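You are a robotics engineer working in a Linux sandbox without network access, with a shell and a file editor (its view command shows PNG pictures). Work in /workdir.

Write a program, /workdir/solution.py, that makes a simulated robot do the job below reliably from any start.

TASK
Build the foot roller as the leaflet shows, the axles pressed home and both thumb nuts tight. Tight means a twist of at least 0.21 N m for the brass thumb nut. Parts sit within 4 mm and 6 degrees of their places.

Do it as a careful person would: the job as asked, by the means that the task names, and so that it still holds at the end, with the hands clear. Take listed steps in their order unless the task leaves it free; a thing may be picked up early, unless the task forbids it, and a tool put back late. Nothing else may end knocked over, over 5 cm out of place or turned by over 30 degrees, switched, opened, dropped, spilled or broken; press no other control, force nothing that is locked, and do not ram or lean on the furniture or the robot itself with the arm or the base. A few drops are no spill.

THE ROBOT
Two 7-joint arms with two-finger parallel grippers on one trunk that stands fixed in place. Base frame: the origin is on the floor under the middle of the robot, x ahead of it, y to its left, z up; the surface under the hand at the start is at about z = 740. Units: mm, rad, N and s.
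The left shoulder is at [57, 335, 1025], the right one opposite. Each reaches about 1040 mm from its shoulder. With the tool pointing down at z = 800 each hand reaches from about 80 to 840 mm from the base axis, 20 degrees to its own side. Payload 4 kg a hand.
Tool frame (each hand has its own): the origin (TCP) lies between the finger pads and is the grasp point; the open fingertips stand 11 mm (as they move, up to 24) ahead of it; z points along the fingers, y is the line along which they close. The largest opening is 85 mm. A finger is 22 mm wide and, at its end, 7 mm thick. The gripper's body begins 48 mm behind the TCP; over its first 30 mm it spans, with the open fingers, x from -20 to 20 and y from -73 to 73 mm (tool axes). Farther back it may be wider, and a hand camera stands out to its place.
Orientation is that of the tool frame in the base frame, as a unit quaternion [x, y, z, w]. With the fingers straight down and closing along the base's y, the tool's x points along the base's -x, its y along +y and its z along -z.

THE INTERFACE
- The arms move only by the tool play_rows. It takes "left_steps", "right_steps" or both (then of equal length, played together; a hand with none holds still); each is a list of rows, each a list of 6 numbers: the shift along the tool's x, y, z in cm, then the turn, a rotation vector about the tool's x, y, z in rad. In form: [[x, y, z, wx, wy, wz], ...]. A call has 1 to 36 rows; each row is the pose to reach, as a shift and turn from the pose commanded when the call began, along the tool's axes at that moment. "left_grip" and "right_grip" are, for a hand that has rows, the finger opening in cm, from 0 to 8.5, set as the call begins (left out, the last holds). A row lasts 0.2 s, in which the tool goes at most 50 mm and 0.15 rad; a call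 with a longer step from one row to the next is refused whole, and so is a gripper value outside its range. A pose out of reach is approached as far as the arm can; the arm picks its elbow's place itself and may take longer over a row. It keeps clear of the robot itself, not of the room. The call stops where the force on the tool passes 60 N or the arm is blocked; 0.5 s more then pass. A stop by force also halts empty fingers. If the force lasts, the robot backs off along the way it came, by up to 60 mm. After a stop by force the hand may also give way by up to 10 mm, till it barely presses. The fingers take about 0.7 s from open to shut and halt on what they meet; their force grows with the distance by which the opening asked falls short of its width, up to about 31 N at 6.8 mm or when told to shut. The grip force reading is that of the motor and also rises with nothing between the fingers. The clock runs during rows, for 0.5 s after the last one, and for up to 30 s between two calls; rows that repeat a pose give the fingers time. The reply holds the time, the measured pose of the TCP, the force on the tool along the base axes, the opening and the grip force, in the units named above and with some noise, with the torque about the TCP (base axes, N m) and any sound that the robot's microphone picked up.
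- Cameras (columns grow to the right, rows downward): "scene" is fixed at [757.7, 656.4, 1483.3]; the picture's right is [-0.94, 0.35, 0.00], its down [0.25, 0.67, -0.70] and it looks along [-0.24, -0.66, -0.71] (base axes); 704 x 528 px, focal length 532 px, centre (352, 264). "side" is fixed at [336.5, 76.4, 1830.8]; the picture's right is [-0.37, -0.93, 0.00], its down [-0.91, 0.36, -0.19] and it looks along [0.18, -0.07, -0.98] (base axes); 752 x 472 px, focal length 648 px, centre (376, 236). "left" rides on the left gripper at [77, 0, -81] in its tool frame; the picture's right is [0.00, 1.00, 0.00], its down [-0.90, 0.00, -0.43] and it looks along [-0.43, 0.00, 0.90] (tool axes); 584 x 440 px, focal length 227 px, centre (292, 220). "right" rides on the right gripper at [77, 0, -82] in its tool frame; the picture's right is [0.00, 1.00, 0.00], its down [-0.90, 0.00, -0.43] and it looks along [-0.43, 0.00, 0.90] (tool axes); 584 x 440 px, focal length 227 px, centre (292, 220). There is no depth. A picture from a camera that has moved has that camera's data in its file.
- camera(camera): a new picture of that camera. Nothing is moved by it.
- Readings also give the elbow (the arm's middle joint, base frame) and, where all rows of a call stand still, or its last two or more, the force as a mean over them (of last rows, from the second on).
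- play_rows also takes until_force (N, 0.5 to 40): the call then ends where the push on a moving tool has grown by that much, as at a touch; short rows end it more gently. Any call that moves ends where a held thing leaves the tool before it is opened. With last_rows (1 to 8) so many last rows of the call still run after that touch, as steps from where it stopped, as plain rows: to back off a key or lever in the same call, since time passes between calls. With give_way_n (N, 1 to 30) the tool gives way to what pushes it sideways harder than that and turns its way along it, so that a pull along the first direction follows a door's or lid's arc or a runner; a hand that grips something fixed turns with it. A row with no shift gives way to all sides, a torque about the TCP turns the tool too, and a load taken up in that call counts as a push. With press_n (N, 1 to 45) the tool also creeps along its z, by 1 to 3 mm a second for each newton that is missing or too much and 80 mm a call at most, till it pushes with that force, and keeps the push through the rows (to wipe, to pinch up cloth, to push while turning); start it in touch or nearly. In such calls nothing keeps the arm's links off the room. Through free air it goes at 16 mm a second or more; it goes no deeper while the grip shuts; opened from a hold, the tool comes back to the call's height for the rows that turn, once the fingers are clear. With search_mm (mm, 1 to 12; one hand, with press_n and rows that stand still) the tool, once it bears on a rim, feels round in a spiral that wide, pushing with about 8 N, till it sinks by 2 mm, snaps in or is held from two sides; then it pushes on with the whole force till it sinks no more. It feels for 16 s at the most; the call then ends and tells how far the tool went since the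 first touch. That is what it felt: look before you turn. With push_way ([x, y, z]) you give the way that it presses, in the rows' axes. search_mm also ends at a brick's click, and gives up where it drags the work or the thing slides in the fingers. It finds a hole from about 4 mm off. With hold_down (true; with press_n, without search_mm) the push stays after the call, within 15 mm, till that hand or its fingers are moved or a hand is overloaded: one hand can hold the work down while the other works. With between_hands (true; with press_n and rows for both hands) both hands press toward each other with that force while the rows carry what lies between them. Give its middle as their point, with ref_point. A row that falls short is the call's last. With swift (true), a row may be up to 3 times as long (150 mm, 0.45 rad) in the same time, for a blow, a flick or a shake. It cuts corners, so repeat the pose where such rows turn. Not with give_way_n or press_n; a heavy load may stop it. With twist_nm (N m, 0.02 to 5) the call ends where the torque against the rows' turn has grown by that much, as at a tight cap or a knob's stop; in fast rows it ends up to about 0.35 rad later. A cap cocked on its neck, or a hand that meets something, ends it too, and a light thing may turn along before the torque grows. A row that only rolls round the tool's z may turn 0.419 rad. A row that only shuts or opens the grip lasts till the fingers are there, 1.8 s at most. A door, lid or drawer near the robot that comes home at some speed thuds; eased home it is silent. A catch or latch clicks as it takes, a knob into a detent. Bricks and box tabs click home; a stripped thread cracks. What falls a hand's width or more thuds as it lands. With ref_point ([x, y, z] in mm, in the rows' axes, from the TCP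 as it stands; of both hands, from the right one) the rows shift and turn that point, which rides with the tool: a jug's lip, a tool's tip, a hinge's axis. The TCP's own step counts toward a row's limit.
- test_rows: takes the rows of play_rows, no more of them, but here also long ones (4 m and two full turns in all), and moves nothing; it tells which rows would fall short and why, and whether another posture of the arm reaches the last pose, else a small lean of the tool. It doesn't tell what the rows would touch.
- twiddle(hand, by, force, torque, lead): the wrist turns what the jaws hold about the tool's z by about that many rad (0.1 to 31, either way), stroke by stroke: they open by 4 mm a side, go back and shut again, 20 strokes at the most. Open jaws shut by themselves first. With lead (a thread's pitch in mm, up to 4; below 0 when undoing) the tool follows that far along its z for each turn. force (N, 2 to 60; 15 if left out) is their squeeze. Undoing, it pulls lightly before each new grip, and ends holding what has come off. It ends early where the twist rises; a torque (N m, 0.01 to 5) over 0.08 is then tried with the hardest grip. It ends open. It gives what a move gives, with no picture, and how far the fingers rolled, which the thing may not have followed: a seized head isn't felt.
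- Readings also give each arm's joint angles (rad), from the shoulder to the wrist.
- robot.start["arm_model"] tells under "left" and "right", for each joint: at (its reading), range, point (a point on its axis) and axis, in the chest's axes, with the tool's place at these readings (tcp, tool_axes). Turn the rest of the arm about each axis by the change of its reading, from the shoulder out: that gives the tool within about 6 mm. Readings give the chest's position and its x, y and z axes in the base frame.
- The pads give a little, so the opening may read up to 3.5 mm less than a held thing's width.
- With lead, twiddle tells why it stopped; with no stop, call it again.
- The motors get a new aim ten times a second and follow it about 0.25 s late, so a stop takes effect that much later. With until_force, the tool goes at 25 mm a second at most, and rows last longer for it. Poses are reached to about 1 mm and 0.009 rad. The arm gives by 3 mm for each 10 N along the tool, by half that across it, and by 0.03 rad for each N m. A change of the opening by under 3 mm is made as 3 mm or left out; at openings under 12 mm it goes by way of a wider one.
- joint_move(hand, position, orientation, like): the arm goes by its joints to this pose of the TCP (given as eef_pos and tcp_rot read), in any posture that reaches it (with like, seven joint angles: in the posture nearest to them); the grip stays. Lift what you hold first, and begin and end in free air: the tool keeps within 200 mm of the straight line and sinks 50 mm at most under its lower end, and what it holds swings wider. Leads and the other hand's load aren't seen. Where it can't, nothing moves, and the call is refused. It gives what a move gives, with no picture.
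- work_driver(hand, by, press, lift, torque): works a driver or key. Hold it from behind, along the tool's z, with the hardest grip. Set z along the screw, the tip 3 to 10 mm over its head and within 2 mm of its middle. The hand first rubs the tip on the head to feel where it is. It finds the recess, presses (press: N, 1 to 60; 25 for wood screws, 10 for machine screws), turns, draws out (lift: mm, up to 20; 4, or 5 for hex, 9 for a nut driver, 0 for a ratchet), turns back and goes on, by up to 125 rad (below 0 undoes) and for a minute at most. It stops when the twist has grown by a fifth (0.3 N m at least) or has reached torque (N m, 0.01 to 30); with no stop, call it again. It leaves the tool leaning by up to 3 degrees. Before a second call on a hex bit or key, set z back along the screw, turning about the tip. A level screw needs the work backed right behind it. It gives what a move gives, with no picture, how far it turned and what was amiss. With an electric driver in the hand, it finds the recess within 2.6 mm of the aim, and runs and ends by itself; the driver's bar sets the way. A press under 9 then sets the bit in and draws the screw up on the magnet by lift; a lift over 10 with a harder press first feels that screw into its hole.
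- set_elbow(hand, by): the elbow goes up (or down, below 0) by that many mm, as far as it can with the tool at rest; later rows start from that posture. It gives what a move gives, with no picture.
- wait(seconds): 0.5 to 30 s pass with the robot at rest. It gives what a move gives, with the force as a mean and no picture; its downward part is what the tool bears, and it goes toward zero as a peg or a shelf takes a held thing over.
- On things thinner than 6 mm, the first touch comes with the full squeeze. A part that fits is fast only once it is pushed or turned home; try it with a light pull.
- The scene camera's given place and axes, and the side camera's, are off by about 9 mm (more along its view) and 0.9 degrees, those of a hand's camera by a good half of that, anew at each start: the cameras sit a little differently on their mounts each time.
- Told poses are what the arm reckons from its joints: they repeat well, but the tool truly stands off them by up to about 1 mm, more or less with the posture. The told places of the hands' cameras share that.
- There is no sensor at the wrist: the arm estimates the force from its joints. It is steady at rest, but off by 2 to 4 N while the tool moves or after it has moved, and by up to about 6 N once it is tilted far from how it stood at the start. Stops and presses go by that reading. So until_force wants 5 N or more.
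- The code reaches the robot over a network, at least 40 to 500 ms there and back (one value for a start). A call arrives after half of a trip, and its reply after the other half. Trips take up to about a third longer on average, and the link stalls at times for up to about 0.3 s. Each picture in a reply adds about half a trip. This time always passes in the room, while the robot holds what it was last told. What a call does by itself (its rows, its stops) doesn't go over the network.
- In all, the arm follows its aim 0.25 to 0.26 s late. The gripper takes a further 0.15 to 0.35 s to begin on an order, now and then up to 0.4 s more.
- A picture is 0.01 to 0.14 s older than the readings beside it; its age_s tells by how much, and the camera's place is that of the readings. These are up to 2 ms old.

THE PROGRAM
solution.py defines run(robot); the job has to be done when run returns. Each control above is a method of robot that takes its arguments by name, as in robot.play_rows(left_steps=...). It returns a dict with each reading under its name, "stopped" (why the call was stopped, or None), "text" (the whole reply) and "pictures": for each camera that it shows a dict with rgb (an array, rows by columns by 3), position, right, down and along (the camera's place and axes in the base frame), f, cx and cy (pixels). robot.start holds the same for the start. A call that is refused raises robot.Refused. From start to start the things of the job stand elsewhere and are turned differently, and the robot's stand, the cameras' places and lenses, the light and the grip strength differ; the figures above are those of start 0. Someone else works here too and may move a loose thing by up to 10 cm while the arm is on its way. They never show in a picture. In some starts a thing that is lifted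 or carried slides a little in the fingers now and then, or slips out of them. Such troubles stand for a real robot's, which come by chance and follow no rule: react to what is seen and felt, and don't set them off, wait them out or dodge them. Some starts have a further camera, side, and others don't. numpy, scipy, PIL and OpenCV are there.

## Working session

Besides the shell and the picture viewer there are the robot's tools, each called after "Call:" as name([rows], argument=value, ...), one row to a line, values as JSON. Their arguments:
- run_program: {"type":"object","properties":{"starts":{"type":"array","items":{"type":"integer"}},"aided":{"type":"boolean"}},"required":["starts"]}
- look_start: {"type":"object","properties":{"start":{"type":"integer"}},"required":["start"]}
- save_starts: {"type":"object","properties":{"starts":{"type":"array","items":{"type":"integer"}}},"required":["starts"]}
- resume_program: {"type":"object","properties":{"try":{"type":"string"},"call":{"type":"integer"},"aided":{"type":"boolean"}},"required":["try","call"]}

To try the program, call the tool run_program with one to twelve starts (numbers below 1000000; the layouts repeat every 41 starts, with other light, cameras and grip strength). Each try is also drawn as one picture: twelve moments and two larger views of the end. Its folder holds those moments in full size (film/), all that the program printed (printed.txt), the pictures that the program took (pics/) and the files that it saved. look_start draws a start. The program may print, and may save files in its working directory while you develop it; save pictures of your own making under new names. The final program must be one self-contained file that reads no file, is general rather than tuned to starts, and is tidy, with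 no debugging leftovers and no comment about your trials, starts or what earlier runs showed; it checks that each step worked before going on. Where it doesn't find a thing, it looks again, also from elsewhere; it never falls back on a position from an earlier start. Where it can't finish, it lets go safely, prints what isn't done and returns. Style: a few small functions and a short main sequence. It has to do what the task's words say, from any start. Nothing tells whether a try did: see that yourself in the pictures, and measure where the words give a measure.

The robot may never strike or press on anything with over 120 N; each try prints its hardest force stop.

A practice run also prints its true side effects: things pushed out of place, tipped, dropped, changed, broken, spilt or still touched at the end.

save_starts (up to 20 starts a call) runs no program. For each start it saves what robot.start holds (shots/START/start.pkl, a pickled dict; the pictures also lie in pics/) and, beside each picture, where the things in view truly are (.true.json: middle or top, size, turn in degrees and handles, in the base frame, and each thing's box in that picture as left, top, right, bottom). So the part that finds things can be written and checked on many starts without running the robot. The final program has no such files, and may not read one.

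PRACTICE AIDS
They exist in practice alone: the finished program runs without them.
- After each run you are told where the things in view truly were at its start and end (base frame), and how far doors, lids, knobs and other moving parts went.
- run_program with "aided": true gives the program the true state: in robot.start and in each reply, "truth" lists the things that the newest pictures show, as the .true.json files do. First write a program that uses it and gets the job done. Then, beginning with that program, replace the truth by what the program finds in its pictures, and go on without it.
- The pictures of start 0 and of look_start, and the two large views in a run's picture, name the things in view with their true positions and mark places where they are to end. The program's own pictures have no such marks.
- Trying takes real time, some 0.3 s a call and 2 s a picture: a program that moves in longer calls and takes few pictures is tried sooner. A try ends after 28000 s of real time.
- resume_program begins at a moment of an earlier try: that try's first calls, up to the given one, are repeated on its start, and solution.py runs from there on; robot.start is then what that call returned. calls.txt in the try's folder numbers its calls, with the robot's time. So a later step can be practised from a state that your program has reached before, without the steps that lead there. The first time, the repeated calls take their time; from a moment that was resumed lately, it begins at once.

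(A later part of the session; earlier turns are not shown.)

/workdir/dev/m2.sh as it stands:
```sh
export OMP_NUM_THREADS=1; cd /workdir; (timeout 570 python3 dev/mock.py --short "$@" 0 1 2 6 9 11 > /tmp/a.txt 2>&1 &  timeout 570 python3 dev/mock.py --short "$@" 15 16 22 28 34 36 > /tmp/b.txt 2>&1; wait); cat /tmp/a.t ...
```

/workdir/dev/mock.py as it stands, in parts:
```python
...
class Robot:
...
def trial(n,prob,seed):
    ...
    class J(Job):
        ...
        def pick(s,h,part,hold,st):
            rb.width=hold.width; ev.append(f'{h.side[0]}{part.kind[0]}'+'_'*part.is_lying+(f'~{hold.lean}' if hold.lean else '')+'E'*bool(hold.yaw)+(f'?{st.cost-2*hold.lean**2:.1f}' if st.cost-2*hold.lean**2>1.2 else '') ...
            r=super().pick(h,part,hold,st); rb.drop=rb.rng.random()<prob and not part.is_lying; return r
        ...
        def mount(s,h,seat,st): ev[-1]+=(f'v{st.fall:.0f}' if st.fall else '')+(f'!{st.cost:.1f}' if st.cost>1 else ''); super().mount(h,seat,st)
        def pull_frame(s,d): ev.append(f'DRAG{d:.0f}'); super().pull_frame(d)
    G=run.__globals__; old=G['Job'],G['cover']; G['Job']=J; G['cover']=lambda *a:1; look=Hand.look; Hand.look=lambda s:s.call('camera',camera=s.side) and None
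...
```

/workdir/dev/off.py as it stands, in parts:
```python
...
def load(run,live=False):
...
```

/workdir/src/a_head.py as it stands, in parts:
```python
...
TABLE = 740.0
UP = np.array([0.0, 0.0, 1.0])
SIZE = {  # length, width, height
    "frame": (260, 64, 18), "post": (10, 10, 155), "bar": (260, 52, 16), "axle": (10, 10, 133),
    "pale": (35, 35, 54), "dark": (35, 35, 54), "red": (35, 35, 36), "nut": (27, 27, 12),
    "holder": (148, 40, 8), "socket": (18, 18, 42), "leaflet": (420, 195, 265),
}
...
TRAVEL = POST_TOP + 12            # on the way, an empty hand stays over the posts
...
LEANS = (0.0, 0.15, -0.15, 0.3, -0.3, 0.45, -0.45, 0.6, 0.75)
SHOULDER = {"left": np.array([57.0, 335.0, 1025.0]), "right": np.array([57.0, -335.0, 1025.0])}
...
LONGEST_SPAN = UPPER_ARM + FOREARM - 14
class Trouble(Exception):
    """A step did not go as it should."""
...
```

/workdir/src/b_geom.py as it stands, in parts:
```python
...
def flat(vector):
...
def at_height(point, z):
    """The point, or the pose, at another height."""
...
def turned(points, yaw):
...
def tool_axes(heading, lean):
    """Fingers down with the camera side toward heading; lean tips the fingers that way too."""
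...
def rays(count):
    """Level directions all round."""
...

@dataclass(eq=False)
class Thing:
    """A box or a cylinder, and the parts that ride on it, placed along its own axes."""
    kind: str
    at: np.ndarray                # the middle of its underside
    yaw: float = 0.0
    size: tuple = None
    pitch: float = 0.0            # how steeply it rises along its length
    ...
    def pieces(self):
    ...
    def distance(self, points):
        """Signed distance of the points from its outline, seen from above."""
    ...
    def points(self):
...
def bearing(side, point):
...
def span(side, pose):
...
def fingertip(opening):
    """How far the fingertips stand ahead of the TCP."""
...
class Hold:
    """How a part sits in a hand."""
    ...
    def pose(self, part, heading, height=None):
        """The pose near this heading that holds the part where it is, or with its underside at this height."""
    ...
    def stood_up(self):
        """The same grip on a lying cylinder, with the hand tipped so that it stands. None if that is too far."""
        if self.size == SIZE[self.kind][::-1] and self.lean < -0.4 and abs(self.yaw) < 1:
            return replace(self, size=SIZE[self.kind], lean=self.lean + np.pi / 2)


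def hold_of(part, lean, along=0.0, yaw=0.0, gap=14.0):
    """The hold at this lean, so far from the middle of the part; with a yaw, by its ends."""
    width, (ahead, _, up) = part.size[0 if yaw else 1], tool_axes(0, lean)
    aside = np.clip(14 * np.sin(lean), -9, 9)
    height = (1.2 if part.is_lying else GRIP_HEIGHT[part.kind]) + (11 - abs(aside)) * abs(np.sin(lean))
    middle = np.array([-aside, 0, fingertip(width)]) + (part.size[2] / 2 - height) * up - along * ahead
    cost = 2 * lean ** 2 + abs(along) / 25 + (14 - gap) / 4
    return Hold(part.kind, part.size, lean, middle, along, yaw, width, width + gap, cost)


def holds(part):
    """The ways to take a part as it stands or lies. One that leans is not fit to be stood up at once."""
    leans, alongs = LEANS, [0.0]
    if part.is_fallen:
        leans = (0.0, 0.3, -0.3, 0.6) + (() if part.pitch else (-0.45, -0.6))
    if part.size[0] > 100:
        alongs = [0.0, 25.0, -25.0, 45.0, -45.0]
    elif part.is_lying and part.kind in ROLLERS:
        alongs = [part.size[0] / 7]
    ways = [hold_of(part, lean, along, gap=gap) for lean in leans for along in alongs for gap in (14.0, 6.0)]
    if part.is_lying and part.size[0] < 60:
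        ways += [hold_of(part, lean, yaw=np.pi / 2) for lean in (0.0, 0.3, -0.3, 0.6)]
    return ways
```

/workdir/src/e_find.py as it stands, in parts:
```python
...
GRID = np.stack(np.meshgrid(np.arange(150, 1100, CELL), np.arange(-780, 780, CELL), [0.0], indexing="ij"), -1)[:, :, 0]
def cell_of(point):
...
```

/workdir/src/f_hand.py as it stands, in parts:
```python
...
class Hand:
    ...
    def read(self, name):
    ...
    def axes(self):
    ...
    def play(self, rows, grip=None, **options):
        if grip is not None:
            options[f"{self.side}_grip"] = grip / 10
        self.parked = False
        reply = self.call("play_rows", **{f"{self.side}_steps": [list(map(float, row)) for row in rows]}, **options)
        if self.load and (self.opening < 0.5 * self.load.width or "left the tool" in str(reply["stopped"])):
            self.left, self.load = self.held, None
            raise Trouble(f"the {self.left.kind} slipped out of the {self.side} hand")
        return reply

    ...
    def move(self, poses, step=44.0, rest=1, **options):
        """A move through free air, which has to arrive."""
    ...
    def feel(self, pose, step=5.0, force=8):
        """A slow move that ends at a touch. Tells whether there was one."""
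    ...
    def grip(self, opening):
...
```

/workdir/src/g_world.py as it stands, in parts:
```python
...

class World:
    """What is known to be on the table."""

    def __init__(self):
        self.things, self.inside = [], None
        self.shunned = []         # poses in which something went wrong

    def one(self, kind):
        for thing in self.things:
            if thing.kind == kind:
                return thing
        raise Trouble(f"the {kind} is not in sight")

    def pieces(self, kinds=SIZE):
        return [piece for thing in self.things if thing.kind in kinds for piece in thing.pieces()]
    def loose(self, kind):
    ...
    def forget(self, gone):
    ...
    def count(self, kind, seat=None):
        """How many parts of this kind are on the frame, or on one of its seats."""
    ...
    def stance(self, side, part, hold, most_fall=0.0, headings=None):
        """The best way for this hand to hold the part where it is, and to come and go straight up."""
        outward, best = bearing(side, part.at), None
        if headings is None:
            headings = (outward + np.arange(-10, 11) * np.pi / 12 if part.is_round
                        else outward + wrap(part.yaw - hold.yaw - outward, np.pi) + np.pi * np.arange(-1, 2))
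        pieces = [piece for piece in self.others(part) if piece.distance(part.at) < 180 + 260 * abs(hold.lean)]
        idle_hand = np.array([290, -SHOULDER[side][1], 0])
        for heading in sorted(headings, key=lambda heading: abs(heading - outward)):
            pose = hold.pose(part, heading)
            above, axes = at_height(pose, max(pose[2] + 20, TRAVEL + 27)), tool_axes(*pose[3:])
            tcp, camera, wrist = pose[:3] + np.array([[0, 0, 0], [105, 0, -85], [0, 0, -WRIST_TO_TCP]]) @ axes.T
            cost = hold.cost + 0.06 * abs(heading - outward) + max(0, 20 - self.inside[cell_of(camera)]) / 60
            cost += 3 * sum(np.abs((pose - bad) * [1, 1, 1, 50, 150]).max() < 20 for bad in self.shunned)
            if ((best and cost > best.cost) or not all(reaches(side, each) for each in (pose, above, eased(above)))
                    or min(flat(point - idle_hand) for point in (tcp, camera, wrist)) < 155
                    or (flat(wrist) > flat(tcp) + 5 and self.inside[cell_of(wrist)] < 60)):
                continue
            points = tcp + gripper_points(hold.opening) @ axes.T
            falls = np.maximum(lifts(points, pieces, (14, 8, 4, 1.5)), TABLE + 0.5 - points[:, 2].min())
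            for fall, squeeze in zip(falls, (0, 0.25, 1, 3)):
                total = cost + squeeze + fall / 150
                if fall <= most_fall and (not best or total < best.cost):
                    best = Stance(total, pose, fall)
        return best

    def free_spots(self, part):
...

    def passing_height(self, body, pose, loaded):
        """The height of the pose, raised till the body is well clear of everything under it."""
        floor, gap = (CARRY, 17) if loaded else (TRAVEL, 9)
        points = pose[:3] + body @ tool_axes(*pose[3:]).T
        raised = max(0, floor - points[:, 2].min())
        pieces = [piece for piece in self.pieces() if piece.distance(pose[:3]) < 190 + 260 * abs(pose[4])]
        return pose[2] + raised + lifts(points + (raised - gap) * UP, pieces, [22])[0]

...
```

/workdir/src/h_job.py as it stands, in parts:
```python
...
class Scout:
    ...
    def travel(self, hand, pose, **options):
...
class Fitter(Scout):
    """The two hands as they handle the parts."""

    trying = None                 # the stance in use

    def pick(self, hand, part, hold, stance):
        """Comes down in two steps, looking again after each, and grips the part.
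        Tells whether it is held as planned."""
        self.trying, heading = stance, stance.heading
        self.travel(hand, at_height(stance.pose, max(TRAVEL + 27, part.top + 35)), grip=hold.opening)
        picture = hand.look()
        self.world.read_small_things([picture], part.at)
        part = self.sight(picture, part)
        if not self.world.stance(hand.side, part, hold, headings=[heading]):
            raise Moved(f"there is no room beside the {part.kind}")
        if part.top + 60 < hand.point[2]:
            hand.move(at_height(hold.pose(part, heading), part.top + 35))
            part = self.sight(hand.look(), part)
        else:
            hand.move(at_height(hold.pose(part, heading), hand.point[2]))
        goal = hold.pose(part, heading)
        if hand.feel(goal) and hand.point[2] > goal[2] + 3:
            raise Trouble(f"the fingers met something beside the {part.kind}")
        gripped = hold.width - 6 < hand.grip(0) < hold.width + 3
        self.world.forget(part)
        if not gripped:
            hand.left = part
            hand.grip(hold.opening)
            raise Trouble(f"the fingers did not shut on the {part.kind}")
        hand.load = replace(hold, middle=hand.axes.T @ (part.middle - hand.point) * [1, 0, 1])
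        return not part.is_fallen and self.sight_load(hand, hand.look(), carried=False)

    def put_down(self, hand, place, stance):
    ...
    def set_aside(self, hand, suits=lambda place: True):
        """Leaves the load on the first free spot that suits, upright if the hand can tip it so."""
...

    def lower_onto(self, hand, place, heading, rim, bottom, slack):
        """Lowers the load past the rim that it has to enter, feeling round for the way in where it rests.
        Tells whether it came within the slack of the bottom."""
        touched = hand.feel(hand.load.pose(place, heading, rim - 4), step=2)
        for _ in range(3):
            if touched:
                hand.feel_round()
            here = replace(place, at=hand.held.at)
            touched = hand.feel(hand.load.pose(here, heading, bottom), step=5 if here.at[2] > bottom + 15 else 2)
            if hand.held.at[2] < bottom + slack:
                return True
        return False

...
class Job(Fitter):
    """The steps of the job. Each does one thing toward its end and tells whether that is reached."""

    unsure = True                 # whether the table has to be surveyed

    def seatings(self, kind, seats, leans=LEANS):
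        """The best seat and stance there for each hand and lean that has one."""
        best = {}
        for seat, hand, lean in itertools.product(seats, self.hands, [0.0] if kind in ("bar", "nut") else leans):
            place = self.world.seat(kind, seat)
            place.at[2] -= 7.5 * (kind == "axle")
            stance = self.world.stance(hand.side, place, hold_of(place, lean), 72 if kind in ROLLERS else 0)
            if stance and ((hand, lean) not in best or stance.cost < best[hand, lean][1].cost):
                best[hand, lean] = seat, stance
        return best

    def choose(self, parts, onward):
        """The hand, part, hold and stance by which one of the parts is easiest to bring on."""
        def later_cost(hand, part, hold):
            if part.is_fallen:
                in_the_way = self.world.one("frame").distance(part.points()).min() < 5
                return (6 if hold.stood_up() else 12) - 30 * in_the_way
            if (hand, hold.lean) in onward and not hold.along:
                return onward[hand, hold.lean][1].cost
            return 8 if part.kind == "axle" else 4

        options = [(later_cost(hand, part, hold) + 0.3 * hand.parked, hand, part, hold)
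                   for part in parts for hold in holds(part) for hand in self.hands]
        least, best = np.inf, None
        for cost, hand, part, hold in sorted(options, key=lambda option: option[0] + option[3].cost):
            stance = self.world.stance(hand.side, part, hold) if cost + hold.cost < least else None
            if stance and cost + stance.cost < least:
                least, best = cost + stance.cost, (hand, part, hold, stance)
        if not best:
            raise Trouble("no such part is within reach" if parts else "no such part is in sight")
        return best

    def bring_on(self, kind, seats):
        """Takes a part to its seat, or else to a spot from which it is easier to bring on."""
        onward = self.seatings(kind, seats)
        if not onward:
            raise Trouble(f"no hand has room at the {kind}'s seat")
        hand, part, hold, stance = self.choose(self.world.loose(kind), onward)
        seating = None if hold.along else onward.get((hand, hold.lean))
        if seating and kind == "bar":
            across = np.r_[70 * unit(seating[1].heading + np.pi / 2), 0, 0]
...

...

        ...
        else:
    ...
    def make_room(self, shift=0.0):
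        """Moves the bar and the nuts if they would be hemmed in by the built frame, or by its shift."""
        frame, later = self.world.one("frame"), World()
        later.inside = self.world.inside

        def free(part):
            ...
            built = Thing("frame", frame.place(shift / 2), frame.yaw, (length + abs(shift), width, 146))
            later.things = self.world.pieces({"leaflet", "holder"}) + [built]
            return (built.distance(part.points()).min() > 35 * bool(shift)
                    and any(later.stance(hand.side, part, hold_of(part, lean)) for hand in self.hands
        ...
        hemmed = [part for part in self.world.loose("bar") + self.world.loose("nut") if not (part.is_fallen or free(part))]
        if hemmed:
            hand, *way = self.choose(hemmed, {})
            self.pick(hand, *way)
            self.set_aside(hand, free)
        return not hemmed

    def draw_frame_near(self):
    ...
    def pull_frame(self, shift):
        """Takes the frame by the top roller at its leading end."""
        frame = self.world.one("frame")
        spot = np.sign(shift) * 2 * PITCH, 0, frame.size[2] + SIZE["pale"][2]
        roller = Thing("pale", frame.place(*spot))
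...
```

```bash
cd /workdir && sed -i 's/^    t=time.time(); out/    t0=time.time(); out/; s/cpu{time.time()-t:.0f}/cpu{time.time()-t0:.0f}/' dev/mock.py && bash dev/m2.sh -d .2
```

```text
0 cpu15 sim1232 n492 ra_ UP lp_~-0.3E DOWN lp_~-0.6?1.4 UP lp_ UP rr_ UP rr_ UP ['no such part is within reach.', ', 'bar[424.  12.]y1.2 frame0 pale16'] 
1 cpu10 sim991 n393 la~0.45!1.4 la_?4.0 DOWN ra_ UP lp_ DOWN lp_ UP ld_ UP rd_ UP ['no such part is within reach.', ', 'bar[413. 155.]y-1.3 red68 red97', 'dark[695. 312.]y-1.3 leaflet22 leaflet22'] 
2 cpu10 sim928 n371 rp_E DOWN lp_?1.4 UP rr_ DOWN rr_ UP ['no such part is within reach.', ', 'bar[435.  29.]y1.4 nut83 frame168', 'red[ 730. -271.]y-0.4 frame2 red22'] 
6 cpu7 sim626 n248 ['no such part is within reach.', ', 'bar[347. 163.]y-1.4 dark84 frame95', 'dark[458. 352.]y-0.1 frame2 pale21'] ['farr[ 515.  156. 1039.]', 'farr[ 515.  156. 1039.]']
9 cpu6 sim974 n276 rd_ UP  
11 cpu16 sim1458 n464 ra_ UP ra_ UP lp_ UP ld_ UP rd_E DOWN ld_~-0.6?1.4 UP ld_ UP  
15 cpu8 sim1007 n291 DOWN ra_?2.9 UP rn?3.0  
16 cpu9 sim919 n363 la_~0.3?1.8 DOWN la_ UP lp_ UP ['no such part is within reach.', ', 'bar[483. -42.]y-1.5 nut38 frame62', 'red[456. 318.]y1.5 frame13 red28'] ['farr[ 525.  193. 1041.]', 'farr[ 512.  221. 1026.]']
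22 cpu8 sim1283 n399 ra_?4.8 DOWN ra_ UP lp_ UP rd_ UP rb!3.0 DOWN  
28 cpu12 sim1466 n467 lp~0.6v69!1.2 lp_?5.4 UP lp_E DOWN lp_?1.5 UP rp_E DOWN rp_?1.4 UP rd_~-0.3E DOWN DOWN rd_?1.4 UP rr_?1.3 UP  
34 cpu10 sim1250 n389 DOWN rb?4.8 DOWN ra_?2.1 UP ld_~-0.3E DOWN ld_ UP  
36 cpu12 sim1258 n496 ra_ UP la_ UP ra_?1.4 UP lp~0.45v30!1.6 lp_ UP rp_ UP ld_ UP ld_~0.3E?3.0 DOWN ld_?1.4 UP ['no such part is within reach.', ', 'bar[444.  -9.]y1.2 frame102 nut106', 'dark[712.  69.]y-0.2 frame9 leaflet23'] ['farl[ 811.   13. 1018.]', 'farl[ 811.   13. 1018.]']
```

```bash
cd /workdir && python3 - <<'E'
s=open('src/g_world.py').read()
s=s.replace('''            cost += 3 * sum(''','''            cost += 2.5 * (span(side, at_height(pose, pose[2] + TRAVEL + 8 - part.at[2])) > LONGEST_SPAN)
            cost += 3 * sum(''')
s=s.replace('''    def passing_height(''','''    def shoves(self, part):
        """Level shifts that bring the part into the open and within reach, the best first."""
        body, others, found = part.points(), self.others(part), []

        def room(shift):
            return min(piece.distance(body + shift).min() for piece in others)

        def worth(shift):
            far = min(flat(part.at + shift - shoulder) for shoulder in SHOULDER.values())
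            return min(room(shift), 70) + min(self.inside[cell_of(part.at + shift)], 90) - max(far, 620) - flat(shift) / 8

        least = min(room(0 * UP) - 3, 4)
        for way in turned(rays(16), part.yaw):
            for length in range(20, 181, 20):
                if room(length * way) < least or self.inside[cell_of(part.at + length * way)] < 45:
                    break
                found += [length * way] * (length > 20)
        return sorted(found, key=worth, reverse=True)

    def pushing(self, side, part, shift):
        """The stance of a shut hand behind the part from which it can push it by this shift."""
        back = next(part.at - shift * gap / flat(shift) for gap in itertools.count(20, 2)
                    if part.distance(part.at - shift * gap / flat(shift)) > 18)
        spots = [Thing("post", at_height(back + shift * share, TABLE)) for share in np.linspace(0, 1, 7)]
        cleared = World([thing for thing in self.things if thing is not part], self.inside, self.shunned)
        for lean, turn in itertools.product(LEANS, (0, 1, -1, 2, -2, 3, -3, 4, -4, 5, -5, 6, -6)):
            tip = Hold("post", SIZE["post"], lean, 0, 0.0, 0.0, 0.0, 0.0, 0.0)
            tip.middle = [0, 0, fingertip(0)] + (SIZE["post"][2] / 2 - 2 - 11 * abs(np.sin(lean))) * tool_axes(0, lean)[2]
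            heading = [bearing(side, part.at) + turn * np.pi / 8]
            stance = self.stance(side, spots[0], tip, headings=heading)
            if stance and all(cleared.stance(side, spot, tip, headings=heading) for spot in spots[1:]):
                return stance

    def passing_height(''')
s=s.replace('''class World:
    """What is known to be on the table."""

    def __init__(self):
        self.things, self.inside = [], None
        self.shunned = []         # poses in which something went wrong
''','''@dataclass
class World:
    """What is known to be on the table."""
    things: list = field(default_factory=list)
    inside: np.ndarray = None     # for each spot of GRID, how far it is inside the table's outline
    shunned: list = field(default_factory=list)  # poses in which something went wrong
''')
open('src/g_world.py','w').write(s)

s=open('src/b_geom.py').read()
s=s.replace('''    """The hold at this lean, so far from the middle of the part; with a yaw, by its ends."""
    width, (ahead, _, up) = part.size[0 if yaw else 1], tool_axes(0, lean)
''','''    """The hold at this lean, so far from the middle of the part; with a yaw, aslant or by its ends."""
    width, (ahead, _, up) = np.abs([np.sin(yaw), np.cos(yaw)]) @ part.size[:2], tool_axes(0, lean)
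''')
s=s.replace("cost = 2 * lean ** 2 + abs(along) / 25 + (14 - gap) / 4","cost = 2 * lean ** 2 + abs(along) / 25 + (14 - gap) / 4 + 4 * abs(np.sin(2 * yaw))")
s=s.replace("ways += [hold_of(part, lean, yaw=np.pi / 2) for lean in (0.0, 0.3, -0.3, 0.6)]","ways += [hold_of(part, lean, yaw=turn * np.pi / 8) for lean in leans for turn in (4, 1, -1, 2, -2, 3, -3)]")
s=s.replace("self.lean < -0.4 and abs(self.yaw) < 1:","self.lean < -0.4 and not self.yaw:")
s=s.replace("leans = (0.0, 0.3, -0.3, 0.6) + (() if part.pitch else (-0.45, -0.6))","leans = (0.0, 0.3, -0.3, 0.45, 0.75) + (() if part.pitch else (-0.45, -0.6))")
open('src/b_geom.py','w').write(s)

s=open('src/h_job.py').read()
s=s.replace('''        gripped = hold.width - 6 < hand.grip(0) < hold.width + 3
        self.world.forget(part)
''','''        gripped = min(part.size[:2]) - 6 < hand.grip(0) < hold.width + 3
        self.world.forget(part)
''')
s=s.replace('''        hand.load = replace(hold, middle=hand.axes.T @ (part.middle - hand.point) * [1, 0, 1])
''','''        hand.load = replace(hold, middle=hand.axes.T @ (part.middle - hand.point) * [1, 0, 1])
        self.unsure |= bool(hold.yaw)
''')
s=s.replace('''    trying = None                 # the stance in use
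''','''    trying = None                 # the stance in use
    unsure = True                 # whether the table has to be surveyed
''').replace('''    unsure = True                 # whether the table has to be surveyed

    def seatings''','''    def seatings''')
s=s.replace('''    def lower_onto(''','''    def shove(self, parts):
        """Pushes one of the parts, which no hand can take where they are, into the open."""
        for part in parts:
            for shift, hand in itertools.product(self.world.shoves(part), self.hands):
                if stance := self.world.pushing(hand.side, part, shift):
                    self.trying, self.unsure = stance, True
                    self.travel(hand, at_height(stance.pose, TRAVEL + 27), grip=0)
                    if not hand.feel(stance.pose):
                        hand.feel(stance.pose + np.r_[shift * (1 + 8 / flat(shift)), 0, 0], force=12)
                        hand.move(hand.pose - np.r_[shift * 5 / flat(shift), 0, 0])
                    self.world.forget(part)
                    return
        raise Trouble("no such part is within reach" if parts else "no such part is in sight")

    def lower_onto(''')
s=s.replace('''        if not best:
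            raise Trouble("no such part is within reach" if parts else "no such part is in sight")
        return best
''','''        return best
''')
s=s.replace('''        hand, part, hold, stance = self.choose(self.world.loose(kind), onward)
''','''        choice = self.choose(self.world.loose(kind), onward)
        if not choice:
            return self.shove(self.world.loose(kind))
        hand, part, hold, stance = choice
''')
s=s.replace('''        if hemmed:
            hand, *way = self.choose(hemmed, {})
            self.pick(hand, *way)
            self.set_aside(hand, free)
        return not hemmed
''','''        if choice := self.choose(hemmed, {}):
            self.pick(*choice)
            self.set_aside(choice[0], free)
        return not choice
''')
s=s.replace('''        frame, later = self.world.one("frame"), World()
        later.inside = self.world.inside
''','''        frame = self.world.one("frame")
''').replace('''            later.things = self.world.pieces({"leaflet", "holder"}) + [built]
''','''            later = World(self.world.pieces({"leaflet", "holder"}) + [built], self.world.inside)
''')
open('src/h_job.py','w').write(s)
s=open('src/f_hand.py').read()
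s=s.replace("self.opening < 0.5 * self.load.width","self.opening < 0.5 * min(self.load.size)")
open('src/f_hand.py','w').write(s)
s=open('dev/mock.py').read()
s=s.replace("        def pull_frame(","""        def shove(s,parts):
            w=s.world; old=w.pushing; got=[]
            def pushing(side,part,shift):
                r=old(side,part,shift)
                if r: got.append(replace(part,at=part.at+shift)); ev.append(f'SHOVE{part.kind[0]}{flat(shift):.0f}')
                return r
            w.pushing=pushing; rb.width=0.
            try: super().shove(parts)
            finally: del w.pushing
            rb.fallen+=got
        def pull_frame(""").replace("'E'*bool(hold.yaw)","('E' if hold.yaw>1.5 else 'X')*bool(hold.yaw)")
open('dev/mock.py','w').write(s)
E
bash dev/m2.sh -d .2
```

```text
0 cpu238 sim2792 n1043 ra_ UP lp_~-0.3E DOWN lp_~-0.6?1.4 UP lp_ UP rr_ UP rr_ UP SHOVEb40 SHOVEb40 SHOVEb40 SHOVEb40 SHOVEb40 SHOVEb40 SHOVEb40 SHOVEb40 SHOVEb40 SHOVEb40 SHOVEb40 SHOVEb40 SHOVEb40 SHOVEb40 SHOVEb40 SHOVEb40 SHOVEb40 SHOVEb40 SHOVEb40 SHOVEb40 SHOVEb40 SHOVEb40 SHOVEb40 SHOVEb40 SHOVEb40 SHOVEb40 SHOVEb40 SHOVEb40 SHOVEb40 [', 'HITl-pale[461. 116. 767.]']
1 cpu85 sim856 n338 la~0.75!2.2 la_ UP lp_X?4.0 DOWN rp_~-0.6 UP ['no such part is within reach.', ', 'bar[413. 155.]y-1.3 red68 red97', 'dark[772. 272.]y1.2 frame31 leaflet38'] 
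2 cpu10 sim1437 n460 rp_E DOWN lp_?1.4 UP rr_~-0.3X?3.9 DOWN rr_ UP rr_ DOWN rr_ UP DRAG-72 DOWN rn?3.1  
6 cpu8 sim1185 n362 ld_~-0.3X?2.9 DOWN ld_ UP lb!3.1 DOWN ln?3.0  
9 cpu6 sim968 n272 rd~0.6v40!1.1 rd_ UP  
11 cpu16 sim1491 n474 ra_ UP ra_ UP lp_ UP ld_ UP rd_E DOWN ld_~-0.6?1.4 UP ld_ UP  
15 cpu8 sim1007 n291 DOWN ra_?2.9 UP rn?3.0  
16 cpu71 sim437 n171 la_?2.1 UP ['no such part is within reach.', ', 'bar[483. -42.]y-1.5 nut38 frame62', 'axle[559. 262.]y1.2 frame1 post33'] 
22 cpu9 sim1301 n405 ra_?4.8 DOWN la_ UP lp_ UP rd_ UP rb!3.0 DOWN  
28 cpu13 sim1560 n504 lp~0.75v67!1.6 lp_?5.4 UP lp_E DOWN rp_ UP rp_~0.3E DOWN rp_?1.4 UP rd_~-0.3E DOWN DOWN rd_?1.4 UP rr_?1.3 UP  
34 cpu10 sim1274 n398 DOWN rb?4.8 DOWN ra_?2.1 UP ld_~-0.3E DOWN rd_ UP  
36 cpu12 sim1670 n552 ra_ UP ra_ UP la_ UP la~0.6!1.0 lp~0.6v37!1.2 DOWN lp_ UP rp~0.6v64!1.2 lp_ UP lp~0.6!1.0 rr_ UP rr_~-0.3E DOWN rr_ UP DOWN DRAG-172  
```

```bash
cd /workdir && wc -l src/*.py && cat dev/mk.sh && cat dev/hooks.py && ls dev runs
```

```text
   55 src/a_head.py
  244 src/b_geom.py
   80 src/c_pic.py
  156 src/d_fit.py
   88 src/e_find.py
  125 src/f_hand.py
  247 src/g_world.py
  471 src/h_job.py
   14 src/z_main.py
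 1480 total
#!/bin/bash
# mk.sh [main file]  -> solution.py with dev hooks
cat /workdir/src/*.py "$@" /workdir/dev/hooks.py > /workdir/solution.py && python3 -m py_compile /workdir/solution.py && echo ok

# ======== development hooks (not part of the final program)
import pickle as _pickle, time as _time
_REC=[]; _look=Hand.look; _call=Hand.call; _N=[0]
def _look2(self):
    p=_look(self); s=self.readings['pictures'][self.side]
    import inspect
    _REC.append(dict(shot={k:v for k,v in s.items() if k!='rgb'},side=self.side,mount=self.mount.copy(),tcp=p.tcp,axes=p.axes,opening=p.opening,call=_N[0],
        tag='/'.join(f.function for f in inspect.stack(0)[1:5]),truth=self.readings.get('truth'),clock=self.readings['clock']))
    p.index=len(_REC)-1
    return p
_LOG=[]
def _call2(self,control,**a):
    import inspect
    r=_call(self,control,**a); _N[0]+=1
    if control!='camera':
        s=self.side; ex={k:v for k,v in r.items() if not (k.startswith('stopped in') or k.startswith(('left_','right_','chest','left joints','right joints')) or k in('text','pictures','truth','clock')) and v}
        _LOG.append(f"{_N[0]} t{r.get('clock')} {s[0]} {'/'.join(f.function for f in inspect.stack(0)[1:8] if f.function not in('play','call','move','run','_run','<module>','glide','persist','fit_parts','bring_on','_run_code'))} { {k:v for k,v in a.items() if 'steps' not in k and k!='hand'} } p{r.get(s+'_eef_pos')} h{self.pose[3]:.3f} l{self.pose[4]:.3f} F{r.get(s+'_contact_force')} T{r.get(s+'_wrist_torque')} o{r.get(s+'_opening')} g{r.get(s+'_finger_force')} {ex}")
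    else: _LOG.append(f"{_N[0]} look #{len(_REC)}")
    return r
Hand.look=_look2; Hand.call=_call2
import builtins as _b
def print(*a):
    _LOG[-1]+='  ## '+' '.join(map(str,a)); _b.print(f'[{_N[0]}]',*a)
_run=run
def run(robot):
    try: _run(robot)
    finally:
        _pickle.dump(_REC,open('rec.pkl','wb')); open('log.txt','w').write('\n'.join(_LOG))
dev:
ba.py
base.py
cal1.pkl
cal2.pkl
cal29.pkl
cal34.pkl
cal6.pkl
cal9.pkl
col.py
e1.py
e2.py
e3.py
e4.py
e5.py
e6.py
e7.py
e8.py
grid.py
hooks.py
lay.py
leaf.jpg
lg.py
m2.sh
m_scene_0.jpg
m_scene_1.jpg
m_scene_2.jpg
m_scene_3.jpg
m_side_0.jpg
m_side_1.jpg
m_side_2.jpg
m_side_3.jpg
maps.py
maps0.jpg
maps1.jpg
mk.sh
mock.py
mont.py
off.py
show.py
src_v0
src_v1
t1.py
t10.py
t11.py
t12.py
t2.py
t3.py
t4.py
t5.py
t6.py
t7.py
t8.py
t9.py
v.jpg
v2.jpg
world0.pkl
world1.pkl
world11.pkl
world15.pkl
world16.pkl
world2.pkl
world22.pkl
world28.pkl
world34.pkl
world36.pkl
world6.pkl
world9.pkl

runs:
003_start0
004_start0
005_start36
006_start0
006_start10
006_start13
006_start3
006_start34
006_start6
007_start1
007_start2
007_start29
007_start34
007_start6
007_start9
008_start0
009_start0
010_start0
011_start0
012_start0
012_start1
012_start11
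012_start15
012_start16
012_start2
012_start22
012_start28
012_start34
012_start36
012_start6
012_start9
```

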